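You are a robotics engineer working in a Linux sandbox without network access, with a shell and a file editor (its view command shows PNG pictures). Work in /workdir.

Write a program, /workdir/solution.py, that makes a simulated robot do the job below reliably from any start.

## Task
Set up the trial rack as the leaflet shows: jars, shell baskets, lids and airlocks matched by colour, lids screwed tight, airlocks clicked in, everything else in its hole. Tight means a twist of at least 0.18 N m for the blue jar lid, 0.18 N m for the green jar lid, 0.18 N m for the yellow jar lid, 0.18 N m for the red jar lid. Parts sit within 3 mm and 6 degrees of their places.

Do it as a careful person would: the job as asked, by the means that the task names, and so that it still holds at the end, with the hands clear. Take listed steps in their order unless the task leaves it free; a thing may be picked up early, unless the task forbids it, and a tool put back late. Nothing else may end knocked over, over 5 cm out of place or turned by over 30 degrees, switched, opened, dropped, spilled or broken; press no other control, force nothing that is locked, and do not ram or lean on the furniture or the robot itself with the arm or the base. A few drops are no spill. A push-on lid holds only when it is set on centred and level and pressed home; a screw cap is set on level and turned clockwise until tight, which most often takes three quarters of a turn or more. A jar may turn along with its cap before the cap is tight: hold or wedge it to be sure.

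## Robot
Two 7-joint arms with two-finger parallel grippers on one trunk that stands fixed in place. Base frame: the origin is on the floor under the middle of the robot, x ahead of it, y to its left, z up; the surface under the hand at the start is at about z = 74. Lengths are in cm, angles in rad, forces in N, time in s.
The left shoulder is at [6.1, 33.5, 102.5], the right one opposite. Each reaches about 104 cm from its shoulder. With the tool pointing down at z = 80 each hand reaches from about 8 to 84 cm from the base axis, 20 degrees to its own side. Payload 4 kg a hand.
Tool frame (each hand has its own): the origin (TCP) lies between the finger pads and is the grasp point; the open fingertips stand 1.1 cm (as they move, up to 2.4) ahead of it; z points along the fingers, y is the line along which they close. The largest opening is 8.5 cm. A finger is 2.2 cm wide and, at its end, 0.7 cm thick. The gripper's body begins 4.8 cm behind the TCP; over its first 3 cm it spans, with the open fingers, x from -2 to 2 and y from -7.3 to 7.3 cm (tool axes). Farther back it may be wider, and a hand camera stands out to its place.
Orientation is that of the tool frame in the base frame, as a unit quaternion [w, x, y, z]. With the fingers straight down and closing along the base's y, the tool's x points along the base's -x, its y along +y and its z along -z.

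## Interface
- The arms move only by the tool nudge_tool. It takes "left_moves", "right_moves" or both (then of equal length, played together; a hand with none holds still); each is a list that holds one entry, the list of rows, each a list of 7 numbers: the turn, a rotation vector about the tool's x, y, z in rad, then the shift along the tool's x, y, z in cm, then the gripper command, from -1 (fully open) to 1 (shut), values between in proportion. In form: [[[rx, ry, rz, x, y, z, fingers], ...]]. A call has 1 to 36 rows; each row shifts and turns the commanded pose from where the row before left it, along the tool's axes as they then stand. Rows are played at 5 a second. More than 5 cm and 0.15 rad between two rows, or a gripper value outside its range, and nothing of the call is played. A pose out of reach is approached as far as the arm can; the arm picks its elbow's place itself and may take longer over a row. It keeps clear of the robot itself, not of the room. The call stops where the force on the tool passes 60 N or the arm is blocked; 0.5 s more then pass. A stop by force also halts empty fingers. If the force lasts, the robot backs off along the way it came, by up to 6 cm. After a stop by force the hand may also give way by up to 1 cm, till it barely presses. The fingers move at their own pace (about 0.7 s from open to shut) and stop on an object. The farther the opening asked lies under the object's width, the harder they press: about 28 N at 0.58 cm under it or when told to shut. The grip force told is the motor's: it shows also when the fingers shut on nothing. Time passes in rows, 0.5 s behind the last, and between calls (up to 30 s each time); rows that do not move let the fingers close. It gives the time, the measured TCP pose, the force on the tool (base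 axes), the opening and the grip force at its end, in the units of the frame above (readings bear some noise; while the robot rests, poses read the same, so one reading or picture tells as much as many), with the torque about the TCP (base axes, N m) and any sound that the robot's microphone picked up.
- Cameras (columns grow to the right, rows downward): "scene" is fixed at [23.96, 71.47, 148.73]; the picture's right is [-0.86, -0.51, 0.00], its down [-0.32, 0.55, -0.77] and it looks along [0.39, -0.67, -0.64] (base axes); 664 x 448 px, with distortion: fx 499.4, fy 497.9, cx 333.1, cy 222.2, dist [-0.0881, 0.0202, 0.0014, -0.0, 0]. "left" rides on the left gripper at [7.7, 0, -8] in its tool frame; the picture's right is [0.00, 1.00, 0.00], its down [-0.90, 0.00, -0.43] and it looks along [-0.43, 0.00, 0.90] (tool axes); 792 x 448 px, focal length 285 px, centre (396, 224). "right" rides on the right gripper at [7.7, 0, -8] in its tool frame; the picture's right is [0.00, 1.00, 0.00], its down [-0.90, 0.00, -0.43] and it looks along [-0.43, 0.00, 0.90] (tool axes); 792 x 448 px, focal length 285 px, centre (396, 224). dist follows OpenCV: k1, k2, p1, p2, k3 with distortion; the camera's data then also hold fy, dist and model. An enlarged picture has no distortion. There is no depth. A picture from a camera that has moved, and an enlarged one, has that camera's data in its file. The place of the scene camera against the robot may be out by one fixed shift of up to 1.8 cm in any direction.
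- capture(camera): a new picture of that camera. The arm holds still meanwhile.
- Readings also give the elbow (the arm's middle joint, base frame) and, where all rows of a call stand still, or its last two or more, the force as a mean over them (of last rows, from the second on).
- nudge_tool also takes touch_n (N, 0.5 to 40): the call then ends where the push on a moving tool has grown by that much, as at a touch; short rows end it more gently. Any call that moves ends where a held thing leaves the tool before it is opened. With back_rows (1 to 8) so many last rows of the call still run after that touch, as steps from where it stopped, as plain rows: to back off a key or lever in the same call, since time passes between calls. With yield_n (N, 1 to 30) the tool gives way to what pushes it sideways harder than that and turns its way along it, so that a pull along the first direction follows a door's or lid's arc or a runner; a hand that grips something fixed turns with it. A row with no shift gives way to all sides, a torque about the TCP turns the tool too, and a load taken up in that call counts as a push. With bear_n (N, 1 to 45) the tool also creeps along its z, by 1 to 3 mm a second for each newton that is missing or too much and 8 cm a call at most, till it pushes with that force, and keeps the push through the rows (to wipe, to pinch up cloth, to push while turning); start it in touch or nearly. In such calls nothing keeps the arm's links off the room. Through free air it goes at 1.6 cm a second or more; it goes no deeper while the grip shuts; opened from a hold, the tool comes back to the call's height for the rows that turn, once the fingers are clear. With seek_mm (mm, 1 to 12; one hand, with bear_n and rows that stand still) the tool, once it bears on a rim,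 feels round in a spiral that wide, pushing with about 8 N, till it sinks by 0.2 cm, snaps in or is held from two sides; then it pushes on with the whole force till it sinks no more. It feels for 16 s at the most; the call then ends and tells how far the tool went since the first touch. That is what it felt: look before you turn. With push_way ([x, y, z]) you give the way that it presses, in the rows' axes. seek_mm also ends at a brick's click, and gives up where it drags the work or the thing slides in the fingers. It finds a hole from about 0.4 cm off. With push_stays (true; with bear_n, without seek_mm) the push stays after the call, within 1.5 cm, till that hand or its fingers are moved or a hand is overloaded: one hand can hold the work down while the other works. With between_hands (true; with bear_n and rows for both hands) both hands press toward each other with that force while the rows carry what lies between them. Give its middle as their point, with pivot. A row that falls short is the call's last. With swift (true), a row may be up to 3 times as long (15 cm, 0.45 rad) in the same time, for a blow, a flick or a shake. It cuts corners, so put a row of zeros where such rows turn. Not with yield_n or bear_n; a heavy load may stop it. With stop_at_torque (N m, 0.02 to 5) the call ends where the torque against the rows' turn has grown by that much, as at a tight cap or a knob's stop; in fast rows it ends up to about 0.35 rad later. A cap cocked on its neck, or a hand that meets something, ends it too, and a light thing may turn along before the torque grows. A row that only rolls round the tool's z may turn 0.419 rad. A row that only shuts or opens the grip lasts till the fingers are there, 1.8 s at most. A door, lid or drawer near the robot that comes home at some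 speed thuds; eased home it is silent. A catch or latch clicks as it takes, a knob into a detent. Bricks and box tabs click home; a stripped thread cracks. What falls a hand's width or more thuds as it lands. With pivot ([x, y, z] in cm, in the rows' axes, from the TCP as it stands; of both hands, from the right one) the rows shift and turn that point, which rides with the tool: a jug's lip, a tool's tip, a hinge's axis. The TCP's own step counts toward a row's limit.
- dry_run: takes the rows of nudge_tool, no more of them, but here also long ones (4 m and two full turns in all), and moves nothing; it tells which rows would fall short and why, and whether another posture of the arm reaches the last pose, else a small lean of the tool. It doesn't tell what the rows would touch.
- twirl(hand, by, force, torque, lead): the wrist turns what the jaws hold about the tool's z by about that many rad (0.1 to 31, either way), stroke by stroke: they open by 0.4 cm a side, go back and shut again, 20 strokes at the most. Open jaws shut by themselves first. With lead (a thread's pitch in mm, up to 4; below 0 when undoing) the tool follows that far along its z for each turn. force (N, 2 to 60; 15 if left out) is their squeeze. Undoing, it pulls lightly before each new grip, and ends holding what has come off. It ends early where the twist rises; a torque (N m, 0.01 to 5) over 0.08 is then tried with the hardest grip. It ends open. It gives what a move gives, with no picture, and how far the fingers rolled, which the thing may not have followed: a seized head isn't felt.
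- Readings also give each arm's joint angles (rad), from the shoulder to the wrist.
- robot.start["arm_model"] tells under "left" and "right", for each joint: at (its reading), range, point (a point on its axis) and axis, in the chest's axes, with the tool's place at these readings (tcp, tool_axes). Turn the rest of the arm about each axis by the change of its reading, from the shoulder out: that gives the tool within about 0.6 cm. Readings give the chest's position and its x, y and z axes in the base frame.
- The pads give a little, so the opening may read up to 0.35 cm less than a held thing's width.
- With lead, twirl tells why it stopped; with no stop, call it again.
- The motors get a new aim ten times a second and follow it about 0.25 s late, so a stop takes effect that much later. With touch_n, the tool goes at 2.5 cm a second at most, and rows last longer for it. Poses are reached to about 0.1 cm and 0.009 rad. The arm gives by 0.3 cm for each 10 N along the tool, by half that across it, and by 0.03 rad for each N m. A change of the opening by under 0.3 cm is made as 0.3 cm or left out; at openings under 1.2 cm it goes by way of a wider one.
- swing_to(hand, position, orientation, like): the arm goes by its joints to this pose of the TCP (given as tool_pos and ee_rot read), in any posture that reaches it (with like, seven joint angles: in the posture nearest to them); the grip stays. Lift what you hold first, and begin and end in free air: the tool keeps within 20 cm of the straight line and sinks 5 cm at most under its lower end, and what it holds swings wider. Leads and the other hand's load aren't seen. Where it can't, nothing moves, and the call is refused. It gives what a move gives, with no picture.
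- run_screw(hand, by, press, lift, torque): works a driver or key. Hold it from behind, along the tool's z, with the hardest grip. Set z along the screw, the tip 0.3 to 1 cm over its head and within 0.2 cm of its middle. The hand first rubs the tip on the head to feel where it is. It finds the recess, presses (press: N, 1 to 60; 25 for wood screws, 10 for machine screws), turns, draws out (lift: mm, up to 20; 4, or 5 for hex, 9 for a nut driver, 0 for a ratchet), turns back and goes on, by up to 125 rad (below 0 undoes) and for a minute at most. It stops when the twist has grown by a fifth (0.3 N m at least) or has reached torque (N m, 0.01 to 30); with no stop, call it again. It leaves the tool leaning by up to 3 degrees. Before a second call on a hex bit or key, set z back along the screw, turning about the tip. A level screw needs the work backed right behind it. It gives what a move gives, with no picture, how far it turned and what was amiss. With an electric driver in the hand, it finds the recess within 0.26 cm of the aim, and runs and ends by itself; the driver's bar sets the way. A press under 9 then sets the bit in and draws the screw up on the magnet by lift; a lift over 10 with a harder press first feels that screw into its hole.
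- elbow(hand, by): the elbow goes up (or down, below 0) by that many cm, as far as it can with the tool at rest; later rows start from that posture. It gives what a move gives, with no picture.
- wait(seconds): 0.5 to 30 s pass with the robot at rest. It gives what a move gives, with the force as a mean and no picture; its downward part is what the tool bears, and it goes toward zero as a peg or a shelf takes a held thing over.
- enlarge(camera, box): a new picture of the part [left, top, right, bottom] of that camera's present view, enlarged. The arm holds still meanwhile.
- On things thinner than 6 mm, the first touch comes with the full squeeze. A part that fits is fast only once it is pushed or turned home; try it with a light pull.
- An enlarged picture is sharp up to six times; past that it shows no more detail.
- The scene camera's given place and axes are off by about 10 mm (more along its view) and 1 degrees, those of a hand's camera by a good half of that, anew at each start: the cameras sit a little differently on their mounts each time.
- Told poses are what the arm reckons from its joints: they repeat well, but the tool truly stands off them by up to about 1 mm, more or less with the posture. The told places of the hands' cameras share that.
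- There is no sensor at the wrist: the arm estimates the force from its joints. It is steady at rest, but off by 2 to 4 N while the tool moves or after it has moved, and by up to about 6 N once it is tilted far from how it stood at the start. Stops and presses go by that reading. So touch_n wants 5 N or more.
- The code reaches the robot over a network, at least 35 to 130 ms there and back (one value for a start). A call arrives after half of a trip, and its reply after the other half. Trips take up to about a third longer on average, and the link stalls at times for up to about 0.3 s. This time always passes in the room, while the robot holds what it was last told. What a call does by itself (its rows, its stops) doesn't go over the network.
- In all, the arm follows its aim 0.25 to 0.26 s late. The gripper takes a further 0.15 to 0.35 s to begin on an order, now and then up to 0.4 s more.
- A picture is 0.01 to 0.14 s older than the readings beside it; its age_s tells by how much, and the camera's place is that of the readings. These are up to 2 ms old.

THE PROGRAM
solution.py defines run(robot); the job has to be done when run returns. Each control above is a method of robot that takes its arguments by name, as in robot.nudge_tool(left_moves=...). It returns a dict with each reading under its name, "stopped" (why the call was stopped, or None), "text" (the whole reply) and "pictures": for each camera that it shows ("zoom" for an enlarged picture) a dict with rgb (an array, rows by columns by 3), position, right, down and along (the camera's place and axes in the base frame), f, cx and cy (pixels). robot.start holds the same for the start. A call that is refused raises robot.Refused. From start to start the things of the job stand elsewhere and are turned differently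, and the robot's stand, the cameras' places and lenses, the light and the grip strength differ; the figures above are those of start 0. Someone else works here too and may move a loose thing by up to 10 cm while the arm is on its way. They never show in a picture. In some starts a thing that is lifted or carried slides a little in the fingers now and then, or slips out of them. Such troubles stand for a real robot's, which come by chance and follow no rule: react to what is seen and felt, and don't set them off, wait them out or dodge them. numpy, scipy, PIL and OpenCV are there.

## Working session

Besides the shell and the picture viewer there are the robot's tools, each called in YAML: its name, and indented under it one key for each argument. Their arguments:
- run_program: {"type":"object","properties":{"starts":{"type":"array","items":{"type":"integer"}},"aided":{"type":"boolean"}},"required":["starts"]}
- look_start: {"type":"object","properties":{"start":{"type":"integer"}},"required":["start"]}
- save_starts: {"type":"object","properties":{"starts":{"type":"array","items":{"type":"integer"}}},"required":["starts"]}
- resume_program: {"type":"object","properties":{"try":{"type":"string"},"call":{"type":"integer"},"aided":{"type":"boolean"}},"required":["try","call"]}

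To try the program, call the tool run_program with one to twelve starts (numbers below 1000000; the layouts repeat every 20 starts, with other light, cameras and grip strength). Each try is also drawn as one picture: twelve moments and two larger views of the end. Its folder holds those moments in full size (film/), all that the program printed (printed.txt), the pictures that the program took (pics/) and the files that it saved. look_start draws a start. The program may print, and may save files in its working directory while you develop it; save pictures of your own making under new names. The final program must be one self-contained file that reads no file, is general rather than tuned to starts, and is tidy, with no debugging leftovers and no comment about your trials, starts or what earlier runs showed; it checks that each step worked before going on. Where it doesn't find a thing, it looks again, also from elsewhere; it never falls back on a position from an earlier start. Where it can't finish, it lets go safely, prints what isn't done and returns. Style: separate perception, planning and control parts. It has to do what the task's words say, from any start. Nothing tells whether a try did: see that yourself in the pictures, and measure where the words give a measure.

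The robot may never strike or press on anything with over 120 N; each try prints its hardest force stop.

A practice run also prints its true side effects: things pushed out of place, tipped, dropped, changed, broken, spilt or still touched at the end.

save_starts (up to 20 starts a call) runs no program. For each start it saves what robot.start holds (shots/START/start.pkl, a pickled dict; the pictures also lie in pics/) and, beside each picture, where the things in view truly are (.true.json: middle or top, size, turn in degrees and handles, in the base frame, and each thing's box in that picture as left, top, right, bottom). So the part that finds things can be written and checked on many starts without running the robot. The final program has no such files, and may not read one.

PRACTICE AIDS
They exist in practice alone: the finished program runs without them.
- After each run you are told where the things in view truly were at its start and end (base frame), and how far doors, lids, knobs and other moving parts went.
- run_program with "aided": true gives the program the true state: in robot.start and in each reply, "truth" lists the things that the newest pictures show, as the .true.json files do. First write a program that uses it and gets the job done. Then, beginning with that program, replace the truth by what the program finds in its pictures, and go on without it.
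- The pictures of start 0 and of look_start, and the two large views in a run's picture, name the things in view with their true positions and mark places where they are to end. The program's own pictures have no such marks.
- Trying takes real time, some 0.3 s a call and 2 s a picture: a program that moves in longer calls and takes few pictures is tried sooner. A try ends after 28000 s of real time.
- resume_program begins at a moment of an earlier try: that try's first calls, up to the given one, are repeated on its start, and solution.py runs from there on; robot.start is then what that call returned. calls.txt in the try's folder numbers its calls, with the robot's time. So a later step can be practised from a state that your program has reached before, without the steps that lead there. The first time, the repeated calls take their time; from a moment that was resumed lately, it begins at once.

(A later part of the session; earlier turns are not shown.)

```bash
cd /workdir; ls; wc -l src/*; cat src/00_head.py src/20_models.py
```

```text
pics
runs
shots
solution.py
src
start0
tools
   130 src/00_head.py
   350 src/20_models.py
   634 src/30_perception.py
    75 src/40_kinematics.py
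   349 src/50_planning.py
   404 src/60_control.py
    89 src/70_job.py
  2031 total
"""Sets up the trial rack as its leaflet shows.

Sections: geometry, models of the things, perception, kinematics, planning, control, the job.
Lengths are in cm and angles in rad; poses are 4 x 4 matrices in the base frame unless named otherwise.
"""
import contextlib
import copy
import functools
import itertools
from collections import Counter
from dataclasses import dataclass, replace

import cv2
import numpy as np
from scipy import ndimage
from scipy.spatial.transform import Rotation

# ======================================================================================================
# Geometry
# ======================================================================================================

X, Y, Z = np.eye(3)
HANDS = ("left", "right")
SIDE = {"left": 1.0, "right": -1.0}
TOOL_DOWN = np.diag([-1.0, 1.0, -1.0])


def other_hand(hand):
    return HANDS[1 - HANDS.index(hand)]


def unit(v):
    return v / np.maximum(np.linalg.norm(v, axis=-1, keepdims=True), 1e-12)


def wrap(angle):
    return (angle + np.pi) % (2 * np.pi) - np.pi


def turn(rotvec):
    return Rotation.from_rotvec(rotvec).as_matrix()


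def rotvec_of(rot):
    return Rotation.from_matrix(rot).as_rotvec()


def pose(position=(0, 0, 0), rot=np.eye(3)):
    position, rot = np.asarray(position, float), np.asarray(rot, float)
    out = np.zeros(np.broadcast_shapes(position.shape[:-1], rot.shape[:-2]) + (4, 4))
    out[..., :3, :3], out[..., :3, 3], out[..., 3, 3] = rot, position, 1
    return out


def inverse(frame):
    rot = np.swapaxes(frame[..., :3, :3], -1, -2)
    return pose(-(rot @ frame[..., :3, 3:])[..., 0], rot)


def apply(frame, points):
    """Points (n, 3) of one frame or of a stack of frames, in the outer frame."""
    return np.asarray(points, float) @ np.swapaxes(frame[..., :3, :3], -1, -2) + frame[..., None, :3, 3]


def shifted(frame, by):
    out = np.array(frame, float)
    out[..., :3, 3] += by
    return out


def moved(frame, twist, about):
    """A pose, or a stack of poses, after a shift twist[:3] and a turn twist[3:] about a point of its own frame."""
    rot = turn(twist[..., 3:]) @ frame[..., :3, :3]
    return pose(frame[..., :3, 3] + twist[..., :3] + (frame[..., :3, :3] - rot) @ about, rot)


def twist_between(old, new, about):
    return np.r_[apply(new, [about])[0] - apply(old, [about])[0], rotvec_of(new[:3, :3] @ old[:3, :3].T)]


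def swing(a, b):
    """Rotation vector of the shortest turn from direction a to direction b."""
    axis = np.cross(a, b)
    size = np.linalg.norm(axis, axis=-1, keepdims=True)
    return unit(axis + 1e-9 * X) * np.arctan2(size, np.sum(a * b, axis=-1, keepdims=True))


def angle_between(a, b):
    return float(np.arccos(np.clip(unit(a) @ unit(b), -1, 1)))


def spun(frame, angles):
    """A stack of poses: the frame turned about its own z axis by each of the angles."""
    return frame @ pose(rot=turn(np.outer(angles, Z)))


def tool_rot(yaw, lean=(0, 0, 0)):
    """Tool pointing down, turned by yaw about the vertical, then leant by a rotation vector."""
    return turn(lean) @ turn(np.multiply.outer(yaw, Z)) @ TOOL_DOWN


def poses_along(positions, rots, step, roll):
    """Even steps of a motion whose positions and rotations are functions of a share from 0 to 1."""
    probe = np.linspace(0, 1, 13)
    shifts = np.linalg.norm(np.diff(positions(probe), axis=0), axis=1)
    turns = np.linalg.norm(rotvec_of(np.swapaxes(rots(probe)[:-1], 1, 2) @ rots(probe)[1:]), axis=1)
    count = int(np.ceil(12 * max(shifts.max() / step, turns.max() / roll, 1e-6)))
    shares = np.arange(1, count + 1) / count
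    return pose(positions(shares), rots(shares))


def line(start, end, step=3.5, roll=0.12):
    """Poses on the straight way from one pose to another, without the first."""
    shift, rotvec = end[:3, 3] - start[:3, 3], rotvec_of(end[:3, :3] @ start[:3, :3].T)
    return poses_along(lambda share: start[:3, 3] + np.outer(share, shift),
                       lambda share: turn(np.outer(share, rotvec)) @ start[:3, :3], step, roll)


def level_lines(start, end, rider, step=3.5, roll=0.13):
    """Like line, but the rider (axes that are fixed in the moving frame) yaws about the vertical and leans no more
    than at the ends. Gives the way with the shorter yaw, then the one that yaws the other way round."""
    ends = np.array([start[:3, :3], end[:3, :3]]) @ rider
    leans = swing(Z, ends[:, :, 2])
    first, last = rotvec_of(turn(-leans) @ ends)[:, 2]
    shift, short = end[:3, 3] - start[:3, 3], wrap(last - first)
    for yaw in (short, short - np.copysign(2 * np.pi, short)):
        if abs(yaw) < 5.7:
            yield poses_along(lambda share: start[:3, 3] + np.outer(share, shift),
                              lambda share: (turn(leans[0] + np.outer(share, leans[1] - leans[0]))
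                                             @ turn(np.outer(first + share * yaw, Z)) @ rider.T), step, roll)

# ======================================================================================================
# Models of the things
# ======================================================================================================

COLOURS = ("blue", "green", "yellow", "red")

# What a pixel can be taken for. HIDDEN pixels tell nothing.
WOOD, BLUE, GREEN, YELLOW, RED, PINK, ORANGE, AMBER, PALE, WHITE, BLACK, ROSY, HIDDEN = range(13)
# Further paints of a model's faces. OWN stands for the colour that tells a thing from the others of its kind.
CREAM, MESH, GLASS, PLAIN, NOT_WHITE, ANY, OWN = range(13, 20)
COLOUR_LABEL = dict(zip(COLOURS, (BLUE, GREEN, YELLOW, RED)))


@dataclass
class Edges:
    """Points on a model's visible edges, each with the edge's way, the way into its painted side and that paint."""
    points: np.ndarray
    along: np.ndarray
    inward: np.ndarray
    paints: np.ndarray

    def only(self, keep):
        return Edges(self.points[keep], self.along[keep], self.inward[keep], self.paints[keep])

    @staticmethod
    def joined(parts):
        return Edges(*map(np.concatenate, zip(*(vars(part).values() for part in parts))))

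    @staticmethod
    def rectangle(middle, half, paint):
        """The sides of a level rectangle, given by its middle and half its size."""
        sides = []
        for out, along in ((X, Y), (-X, Y), (Y, X), (-Y, X)):
            length = along[:2] @ half - 0.25
            places = np.linspace(-length, length, 2 + int(length * 3))
            sides.append(Edges(middle + out * abs(out[:2] @ half) + np.outer(places, along), np.tile(along, (len(places), 1)),
                               np.tile(-out, (len(places), 1)), np.full(len(places), paint)))
        return Edges.joined(sides)


def disc(radius, z, paint=ANY):
    return radius, radius, radius, z, paint


def box_distance(points, low, high):
    excess = np.maximum(low - points, points - high)
    return np.linalg.norm(np.maximum(excess, 0), axis=-1) + np.minimum(excess.max(-1), 0)


class Shape:
    """A solid made of rings about its z axis, from its foot up.

    A ring is a rounded rectangle: half its length, half its width, its corner radius, its height, and the
    paint of the face that leads from it to the next ring.
    """

    CELL, REACH = 0.05, 4.0
    SPACING = 0.19              # of the points on its edges
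    SLIVER = 0.009              # a face that looks narrower than this angle has no edges that can be told apart

    def __init__(self, *rings, lines=(), patches=220):
        rings = np.array([disc(0, rings[0][3], rings[0][4]), *rings, disc(0, rings[-1][3])], float)
        self.height = rings[:, 3].max()
        self.lines = [line % (len(rings) - 1) for line in lines]
        self.paints = rings[:-1, 4].astype(int)
        cores = rings[:, :2] - rings[:, 2:3]
        signs, angles = self._outline(cores.any())
        self.outward = np.c_[np.cos(angles), np.sin(angles), 0 * angles]
        self.vertices = rings[:, 2, None, None] * self.outward + rings[:, 3, None, None] * Z
        self.vertices[..., :2] += cores[:, None] * signs
        self.slopes = np.diff(self.vertices, axis=0)
        around = np.linalg.norm(self.vertices - np.roll(self.vertices, 1, axis=1), axis=-1).cumsum(1)
        self.spaced = np.diff(around // self.SPACING, prepend=-1) > 0
        self.normals = unit(self.slopes[..., 2:] * self.outward - np.sum(self.slopes * self.outward, -1)[..., None] * Z)
        self.middle = self.height / 2 * Z
        self.radius = np.linalg.norm(self.vertices - self.middle, axis=-1).max()
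        self.skin = np.unique(self.vertices[:, ::2].reshape(-1, 3).round(2), axis=0)
        self._scatter_patches(patches)
        self.tables = [(core, self._distance_table(rings[1:-1][np.all(np.isclose(cores[1:-1], core), 1)]))
                       for core in np.unique(cores[1:-1].round(6), axis=0)]

    @staticmethod
    def _outline(has_flats):
        if not has_flats:
            return np.zeros((48, 2)), np.linspace(0, 2 * np.pi, 48, endpoint=False)
        signs = np.r_[np.c_[np.ones(8), np.linspace(-0.85, 0.85, 8)], np.ones((6, 2))]
        angles = np.r_[np.zeros(8), np.linspace(0, np.pi / 2, 6)]
        quarters = np.arange(4) * np.pi / 2
        return (np.concatenate([signs @ turn(q * Z)[:2, :2].T for q in quarters]),
                np.concatenate([angles + q for q in quarters]))

    def _scatter_patches(self, count):
        """Small patches of equal area that cover the painted faces."""
        sides = np.roll(self.vertices, -1, axis=1) - self.vertices
        areas = np.linalg.norm(np.cross(self.slopes, (sides[1:] + sides[:-1]) / 2), axis=-1)
        areas[self.paints == ANY] = 0
        shares = (np.arange(count) + 0.5) / count
        face, place = np.unravel_index(np.searchsorted(np.cumsum(areas) / areas.sum(), shares), areas.shape)
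        low, high = (np.linalg.norm(sides[face + k, place], axis=1) ** 2 for k in (0, 1))
        up, around = (np.arange(count) * step % 1 for step in (0.618034, 0.754878))
        up = (up * (np.sqrt(low) + np.sqrt(high)) / (np.sqrt(low) + np.sqrt(low + up * (high - low)) + 1e-9))[:, None]
        self.patches = (self.vertices[face, place] + up * self.slopes[face, place]
                        + around[:, None] * ((1 - up) * sides[face, place] + up * sides[face + 1, place]))
        self.patch_normals = self.normals[face, place] * areas.sum() / count
        self.patch_paints = self.paints[face]

    def _distance_table(self, rings):
        """By height and by distance from the rectangle that these rings' corners are rounded about."""
        profile = np.r_[[[0, rings[0, 3]]], rings[:, 2:4], [[0, rings[-1, 3]]]] + [0, self.REACH]
        inside = np.zeros((int((self.height + 2 * self.REACH) / self.CELL),
                           int((profile[:, 0].max() + self.REACH) / self.CELL)), np.uint8)
        cv2.fillPoly(inside, [(profile / self.CELL).round().astype(np.int32)], 1)
        return self.CELL * (ndimage.distance_transform_edt(1 - inside) - ndimage.distance_transform_edt(inside) + inside)

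    def distance(self, points):
        """From the surface, below zero inside; it levels off at REACH."""
        distances = []
        for core, table in self.tables:
            out = np.linalg.norm(np.maximum(np.abs(points[..., :2]) - core, 0), axis=-1)
            rows = np.clip((points[..., 2] + self.REACH) / self.CELL + 0.5, 0, table.shape[0] - 1)
            distances.append(table[rows.astype(int), np.minimum(out / self.CELL + 0.5, table.shape[1] - 1).astype(int)])
        return functools.reduce(np.minimum, distances)

    def edges(self, eye):
        """Outlines, creases and borders between paints, as seen from a point in the shape's own frame."""
        facing = np.sum(self.normals * (eye - self.vertices[:-1]), -1)
        lengths = np.linalg.norm(self.slopes, axis=-1)
        seen, found = facing > 0, []
        sliver = seen & (lengths > 0.5) & (lengths * facing / np.sum((eye - self.vertices[:-1]) ** 2, -1) < self.SLIVER)
        for face, paint in enumerate(self.paints):
            if paint in (ANY, MESH):
                continue
            for ring, other, way in ((face, face - 1, 1), (face + 1, face + 1, -1)):
                if 0 <= other < len(self.paints):
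                    border = ~seen[other] | (self.paints[other] != paint)
                    crease = (way > 0) & ((np.sum(self.normals[face] * self.normals[other], 1) < 0.5) | (ring in self.lines))
                    on = seen[face] & ~sliver[face] & ~sliver[other] & (border | crease) & self.spaced[ring]
                    found.append(Edges(self.vertices[ring, on], np.cross(Z, self.outward[on]),
                                       way * self.slopes[face, on], np.where(border, paint, ANY)[on]))
                    if paint == GLASS:
                        found[-1] = found[-1].only(found[-1].paints == GLASS)
            for place in np.flatnonzero(seen[face] != np.roll(seen[face], -1)):
                pair = [place, (place + 1) % seen.shape[1]]
                blend = facing[face, pair[::-1]] * [1, -1] / np.diff(facing[face, pair])
                foot, slope, normal = (blend @ part[face, pair] for part in (self.vertices, self.slopes, self.normals))
                count = int(np.linalg.norm(np.cross(slope, unit(eye - foot))) / self.SPACING)
                found.append(Edges(foot + np.outer((np.arange(count) + 0.5) / max(count, 1), slope),
                                   np.tile(slope, (count, 1)), np.tile(-normal, (count, 1)), np.full(count, paint)))
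        edges = Edges.joined(found)
        return edges.only(~self.hides(edges.points, eye, -0.07))

    def hides(self, points, eye, margin):
        """Whether the lines of sight to the points pass nearer to the shape than the margin."""
        ways = unit(eye - points)
        nearest = np.sum((self.middle - points) * ways, 1)
        steps = np.maximum(nearest[:, None] + np.linspace(-self.radius, self.radius, 40), 0)
        return self.distance(points[:, None] + steps[..., None] * ways[:, None]).min(1) < margin


@dataclass(frozen=True)
class Grip:
    """Where the pads may take a part."""
    height: float               # of the middle of their contact, over the part's foot
    overlap: float              # by which the fingertips pass that middle
    width: float
    cost: float = 0
    quarters: tuple = None      # quarter turns about the part at which the pads meet flats; None if it is round there


@dataclass(frozen=True, eq=False)
class Kind:
    """A kind of part: its shape, where it is gripped, and how high its foot is over the rack's top."""
    name: str
    shape: Shape
    grips: tuple
    entry: float                # where it first meets what takes it
    seat: float                 # where it comes to rest
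    likeness: int = 0           # in how many ways, turned about its axis, it goes there; 0 if it is round
    reversed_about: float = 0   # its colours look the same when it is turned end for end about this height
    push: float = 0             # force that it needs to click in
    askew: float = 0.01         # by what angle it may lean towards a pad when it is gripped


FLATS = (0, 1, 2, 3)
JAR = Kind("jar", Shape(
    (2.2, 2.2, 0.88, 0, GLASS), (2.5, 2.5, 1.18, 0.3, GLASS), (2.52, 2.52, 1.2, 2.8, OWN), (2.52, 2.52, 1.2, 5.6, GLASS),
    (2.5, 2.5, 1.18, 6.0, GLASS), (2.2, 2.2, 0.88, 6.3, GLASS), disc(2.15, 6.3, GLASS), disc(2.15, 8.0), patches=400),
    grips=(Grip(4.7, 1.3, 5.0, 0, FLATS), Grip(5.2, 0.8, 5.0, 0.4, FLATS), Grip(7.2, 0.8, 4.3, 1.5), Grip(2.5, 1.0, 5.0, 3, FLATS)),
    entry=0.0, seat=-2.2, likeness=4, reversed_about=4.2)
BASKET = Kind("basket", Shape(
    disc(1.4, 0), disc(1.7, 0.3), disc(1.7, 0.6, MESH), disc(1.7, 5.4), disc(1.7, 5.8, OWN), disc(2.2, 5.8, OWN),
    disc(2.2, 7.2, OWN), disc(1.55, 7.2)),
    grips=(Grip(6.6, 0.75, 4.4), Grip(2.6, 1.0, 3.4, 3)), entry=5.8, seat=0.0)
LID = Kind("lid", Shape(
    disc(2.7, 0, OWN), disc(2.7, 3.1, OWN), disc(1.1, 3.1, BLACK), disc(1.1, 3.8, BLACK)),
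    grips=(Grip(2.0, 1.0, 5.4), Grip(2.4, 0.7, 5.4, 0.5), Grip(1.2, 0.8, 5.4, 3)), entry=7.2, seat=5.25)
AIRLOCK = Kind("airlock", Shape(
    disc(0.38, 0, OWN), disc(0.5, 0.12, OWN), disc(0.5, 1.0, OWN), disc(0.8, 1.0, OWN), disc(0.8, 1.7, GLASS),
    disc(1.0, 1.7, GLASS), disc(1.4, 2.15, GLASS), disc(1.4, 5.0, OWN), disc(1.48, 5.0, OWN), disc(1.48, 6.0, OWN),
    disc(1.33, 6.2, OWN)),
    grips=(Grip(5.4, 1.4, 3.0), Grip(5.2, 0.8, 3.0, 0.3), Grip(3.2, 0.8, 2.8, 3)), entry=8.4, seat=7.4, push=25,
    askew=0.04)
FUNNEL = Kind("funnel", Shape(
    disc(0.55, 0, OWN), disc(0.55, 2.0, OWN), disc(0.9, 2.0, OWN), disc(0.9, 2.3, OWN), disc(2.6, 4.7, OWN),
    disc(2.6, 5.8, OWN), disc(2.42, 5.8, OWN), lines=[-1]),
    grips=(Grip(5.25, 0.9, 5.2), Grip(5.25, 0.3, 5.2, 2.5), Grip(1.0, 0.6, 1.1, 3)), entry=0.0, seat=-2.0)
BOTTLE = Kind("bottle", Shape(
    disc(1.8, 0, OWN), disc(2.1, 0.3, OWN), disc(2.1, 3.0, CREAM), disc(2.1, 5.8, OWN), disc(2.1, 6.4, OWN),
    disc(1.0, 8.0, PALE), disc(1.18, 8.0, PALE), disc(1.18, 9.5, PALE)),
    grips=(Grip(5.2, 1.2, 4.2), Grip(5.6, 0.8, 4.2, 0.4), Grip(8.8, 0.7, 2.4, 1.5), Grip(2.5, 1.0, 4.2, 3)),
    entry=0.0, seat=-2.2)
MARKER = Kind("marker", Shape(
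    (0.22, 2.13, 0.09, 0, CREAM), (0.3, 2.21, 0.17, 0.08, CREAM), (0.3, 2.21, 0.17, 5.92, OWN), (0.22, 2.13, 0.09, 6.0, OWN)),
    grips=(Grip(4.8, 1.2, 4.5, 0, (0, 2)), Grip(5.0, 1.0, 0.6, 1.0, (1, 3)), Grip(4.8, 0.25, 4.5, 1.5, (0, 2))),
    entry=0.0, seat=-2.2, likeness=1)
CUP = Kind("cup", Shape(
    disc(1.45, 0, OWN), disc(1.7, 0.25, OWN), disc(1.7, 4.55, OWN), disc(1.45, 4.55, OWN), lines=[-1]),
    grips=(Grip(3.8, 1.0, 3.4), Grip(4.0, 0.7, 3.4, 0.4), Grip(1.6, 0.8, 3.4, 3)),
    entry=0.0, seat=-2.2, reversed_about=2.3)

STEPS = ((JAR,), (BASKET,), (LID,), (AIRLOCK,), (FUNNEL, BOTTLE), (MARKER, CUP))       # the leaflet's order
STANDS_ON = {BASKET: JAR, LID: BASKET, AIRLOCK: LID}
LID_TIGHT_SEAT, THREAD_PITCH, LID_TORQUE = 4.6, 0.3, 0.27


def block(half_length, half_width, corner, height):
    return Shape((half_length, half_width, corner, 0, WOOD), (half_length, half_width, corner, height, WOOD))


class Leaflet:
    """The leaflet's front, which leans back. Its origin is the middle of its foot; it faces -x."""

    HALF_WIDTH, HEIGHT, LEAN = 21.2, 30.2, 0.53
    middle = np.array([0, 0, 4.0])

    def __init__(self):
        across, up = (part.ravel() for part in np.meshgrid(np.arange(-25, 25.1, 2.0), np.arange(-3, 30, 2.0)))
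        inside = (np.abs(across) < self.HALF_WIDTH) & (up > 0)
        self.patches, self.patch_paints = np.c_[0 * up, across, up], np.where(inside, PALE, NOT_WHITE)
        self.patch_normals = np.outer(np.where(inside, 4.0, 10.0), -X)
        front = Edges.rectangle(0 * X, (self.HEIGHT / 2, self.HALF_WIDTH), PALE)
        upright = turn(np.pi / 2 * Y).T
        self.borders = Edges(front.points @ upright + self.HEIGHT / 2 * Z, front.along @ upright, front.inward @ upright,
                             front.paints)

    def edges(self, eye):
        return self.borders

    def distance(self, points):
        """From the leaflet and the prop behind it."""
        return box_distance(points, np.array([0, -self.HALF_WIDTH, -20]), np.array([25, self.HALF_WIDTH, self.HEIGHT]))


class Rack:
    """The rack on its board. Its origin is the middle of its top; the jars' pockets lie towards +x."""

    HALF = np.array([7.5, 17.5])
    TOP, BOARD, TABLE = 77.9, 74.9, 74.0
    middle = np.zeros(3)
    POCKETS = {colour: np.array([3.0, 12.75 - 8.5 * k, 0]) for k, colour in enumerate(COLOURS)}
    HOLES = {kind: np.array([-4.4, 13.0 - 8.5 * k, 0]) for k, kind in enumerate((BOTTLE, FUNNEL, CUP, MARKER))}
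    BOARD_CORNERS = np.array([[-22, -44, -9], [10, 44, BOARD - TOP]])
    MARKER_STAND = np.array([-15, 4, BOARD - TOP])
    RING_STAND = block(1.2, 1.2, 1.2, 1.3)
    FIXTURES = (((0, 0), block(*HALF, 0.1, TOP - BOARD)), (MARKER_STAND[:2], block(1.1, 2.9, 0.1, 1.4)),
                *zip(((-15, -4), (-4, 23), (4, 39), (-4, -39), (4, -39)), [RING_STAND] * 5))
    LABEL_OFFSET, LABEL_HALF = np.array([-3.57, 0, 0]), np.array([0.7, 2.8])

    def __init__(self):
        borders = [Edges.rectangle(0 * X, self.HALF, ANY), Edges.rectangle(self.HOLES[MARKER], (0.35, 2.35), ANY)]
        patches = []
        for colour, pocket in self.POCKETS.items():
            label, paint = pocket + self.LABEL_OFFSET, COLOUR_LABEL[colour]
            borders += [Edges.rectangle(pocket, (2.59, 2.59), ANY), Edges.rectangle(label, self.LABEL_HALF, paint)]
            for across in (-2.3, 0, 2.3):
                patches += [(*(label + [along, across, 0]), paint) for along in (-0.45, 0.45)]
                patches += [(*(label + [-1.3, across, 0]), PLAIN), (*(pocket + [across / 2, across / 2, -2.2]), paint),
                            (*(label + [across / 4, 3.6, 0]), PLAIN), (*(label + [across / 4, -3.6, 0]), PLAIN)]
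        for kind, radius in ((BOTTLE, 2.2), (FUNNEL, 0.6), (CUP, 1.8)):
            angles = np.linspace(0, 2 * np.pi, int(radius * 14), endpoint=False)
            out = np.c_[np.cos(angles), np.sin(angles), 0 * angles]
            borders.append(Edges(self.HOLES[kind] + radius * out, np.cross(Z, out), -out, np.full(len(out), ANY)))
        self.borders = Edges.joined(borders)
        patches = np.array(patches)
        self.patches, self.patch_paints = patches[:, :3], patches[:, 3].astype(int)
        self.patch_normals = np.tile(Z, (len(patches), 1))

    def edges(self, eye):
        return self.borders

    @classmethod
    def floor(cls, points):
        """Height of the rack, the board or the table under points of the rack's frame, in that frame."""
        on_rack = np.all(np.abs(points[..., :2]) < cls.HALF, -1)
        on_board = np.all((points[..., :2] > cls.BOARD_CORNERS[0, :2]) & (points[..., :2] < cls.BOARD_CORNERS[1, :2]), -1)
        return np.select([on_rack, on_board], [cls.TOP, cls.BOARD], cls.TABLE) - cls.TOP


class Gripper:
    """The hand in the tool frame, as blocks of eight corners each."""

    MAX_OPENING, FOCAL = 8.5, 285.0
    CAMERA = pose([7.73, 0, -8.04], [[0, -0.9027, -0.4303], [1, 0, 0], [0, -0.4303, 0.9027]])

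    @staticmethod
    def tip(opening):
        """How far the fingertips stand ahead of the TCP."""
        return np.sqrt(5.7 ** 2 - (opening / 2 - 0.62) ** 2) - 3.29

    @staticmethod
    def _block(*ends):
        """From two rectangles, each given by its x range, y range and z."""
        return np.array([[[(x, y, z) for y in ys] for x in xs] for xs, ys, z in ends], float)

    @classmethod
    def fingers(cls, opening):
        half, tip = opening / 2, cls.tip(opening)
        pad, back, link = (half, half + 0.75), (half, half + 1.4), (half - 0.2, half + 3.0)
        one = np.array([cls._block(((-0.85, 0.85), pad, tip), ((-1.1, 1.1), pad, tip - 0.35)),
                        cls._block(((-1.1, 1.1), pad, tip - 0.35), ((-1.1, 1.1), pad, tip - 3.8)),
                        cls._block(((-0.7, 0.7), back, tip - 0.6), ((-0.7, 0.7), back, tip - 3.8)),
                        cls._block(((-1.4, 1.4), back, tip - 3.7), ((-1.9, 1.9), link, tip - 4.6)),
                        cls._block(((-1.9, 1.9), link, tip - 4.6), ((-1.9, 1.9), (0.4, 5.4 + half / 3), -8.8))])
        return np.concatenate([one, one * [1, -1, 1]])

    @classmethod
    def body(cls):
        boxes = (((-2, 2), 4.2, -10, -4.8), ((-3.6, 3.6), 3.6, -20, -10), ((6.6, 10), 1.5, -11, -7.4),
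                 ((3.6, 7), 1.0, -12.5, -9), ((3.5, 8), 4.6, -16.5, -13.5), ((-5.3, -2.8), 1.5, -11.8, -8.2),
                 ((-4.4, 4.4), 4.4, -36, -20))
        return np.array([cls._block((xs, (-y, y), back), (xs, (-y, y), front)) for xs, y, back, front in boxes])

    @classmethod
    @functools.lru_cache(maxsize=None)
    def skin(cls, opening, grip_width):
        """Points on the hand's surface, with the fingers as long as they get when they shut to the grip's width,
        and the room that each point should have to spare."""
        fingers = cls.fingers(opening)
        fingers[[0, 5], 0, ..., 2] = cls.tip(grip_width)
        fingers[[0, 5], 1, ..., 2] = fingers[[1, 6], 0, ..., 2] = cls.tip(grip_width) - 0.35
        spacings = [0.6, 0.7, 0.8, 1.1, 1.6] * 2 + [2.2, 2.4, 1.3, 1.8, 1.8, 1.8, 3.5]
        points, spare = [], []
        for corners, spacing in zip(np.concatenate([fingers, cls.body()]), spacings):
            counts = [2 + int(np.linalg.norm(np.diff(corners, axis=k), axis=-1).max() / spacing) for k in range(3)]
            shares = np.array(list(itertools.product(*(np.linspace(0, 1, count) for count in counts))))
            shares = shares[np.any(shares % 1 == 0, axis=1)]
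            points.append(np.einsum("ni,nj,nk,ijkx->nx", *(np.c_[1 - share, share] for share in shares.T), corners))
            spare.append(np.full(len(shares), 0.4 * max(spacing - 0.8, 0)))
        return np.concatenate(points), np.concatenate(spare)
```

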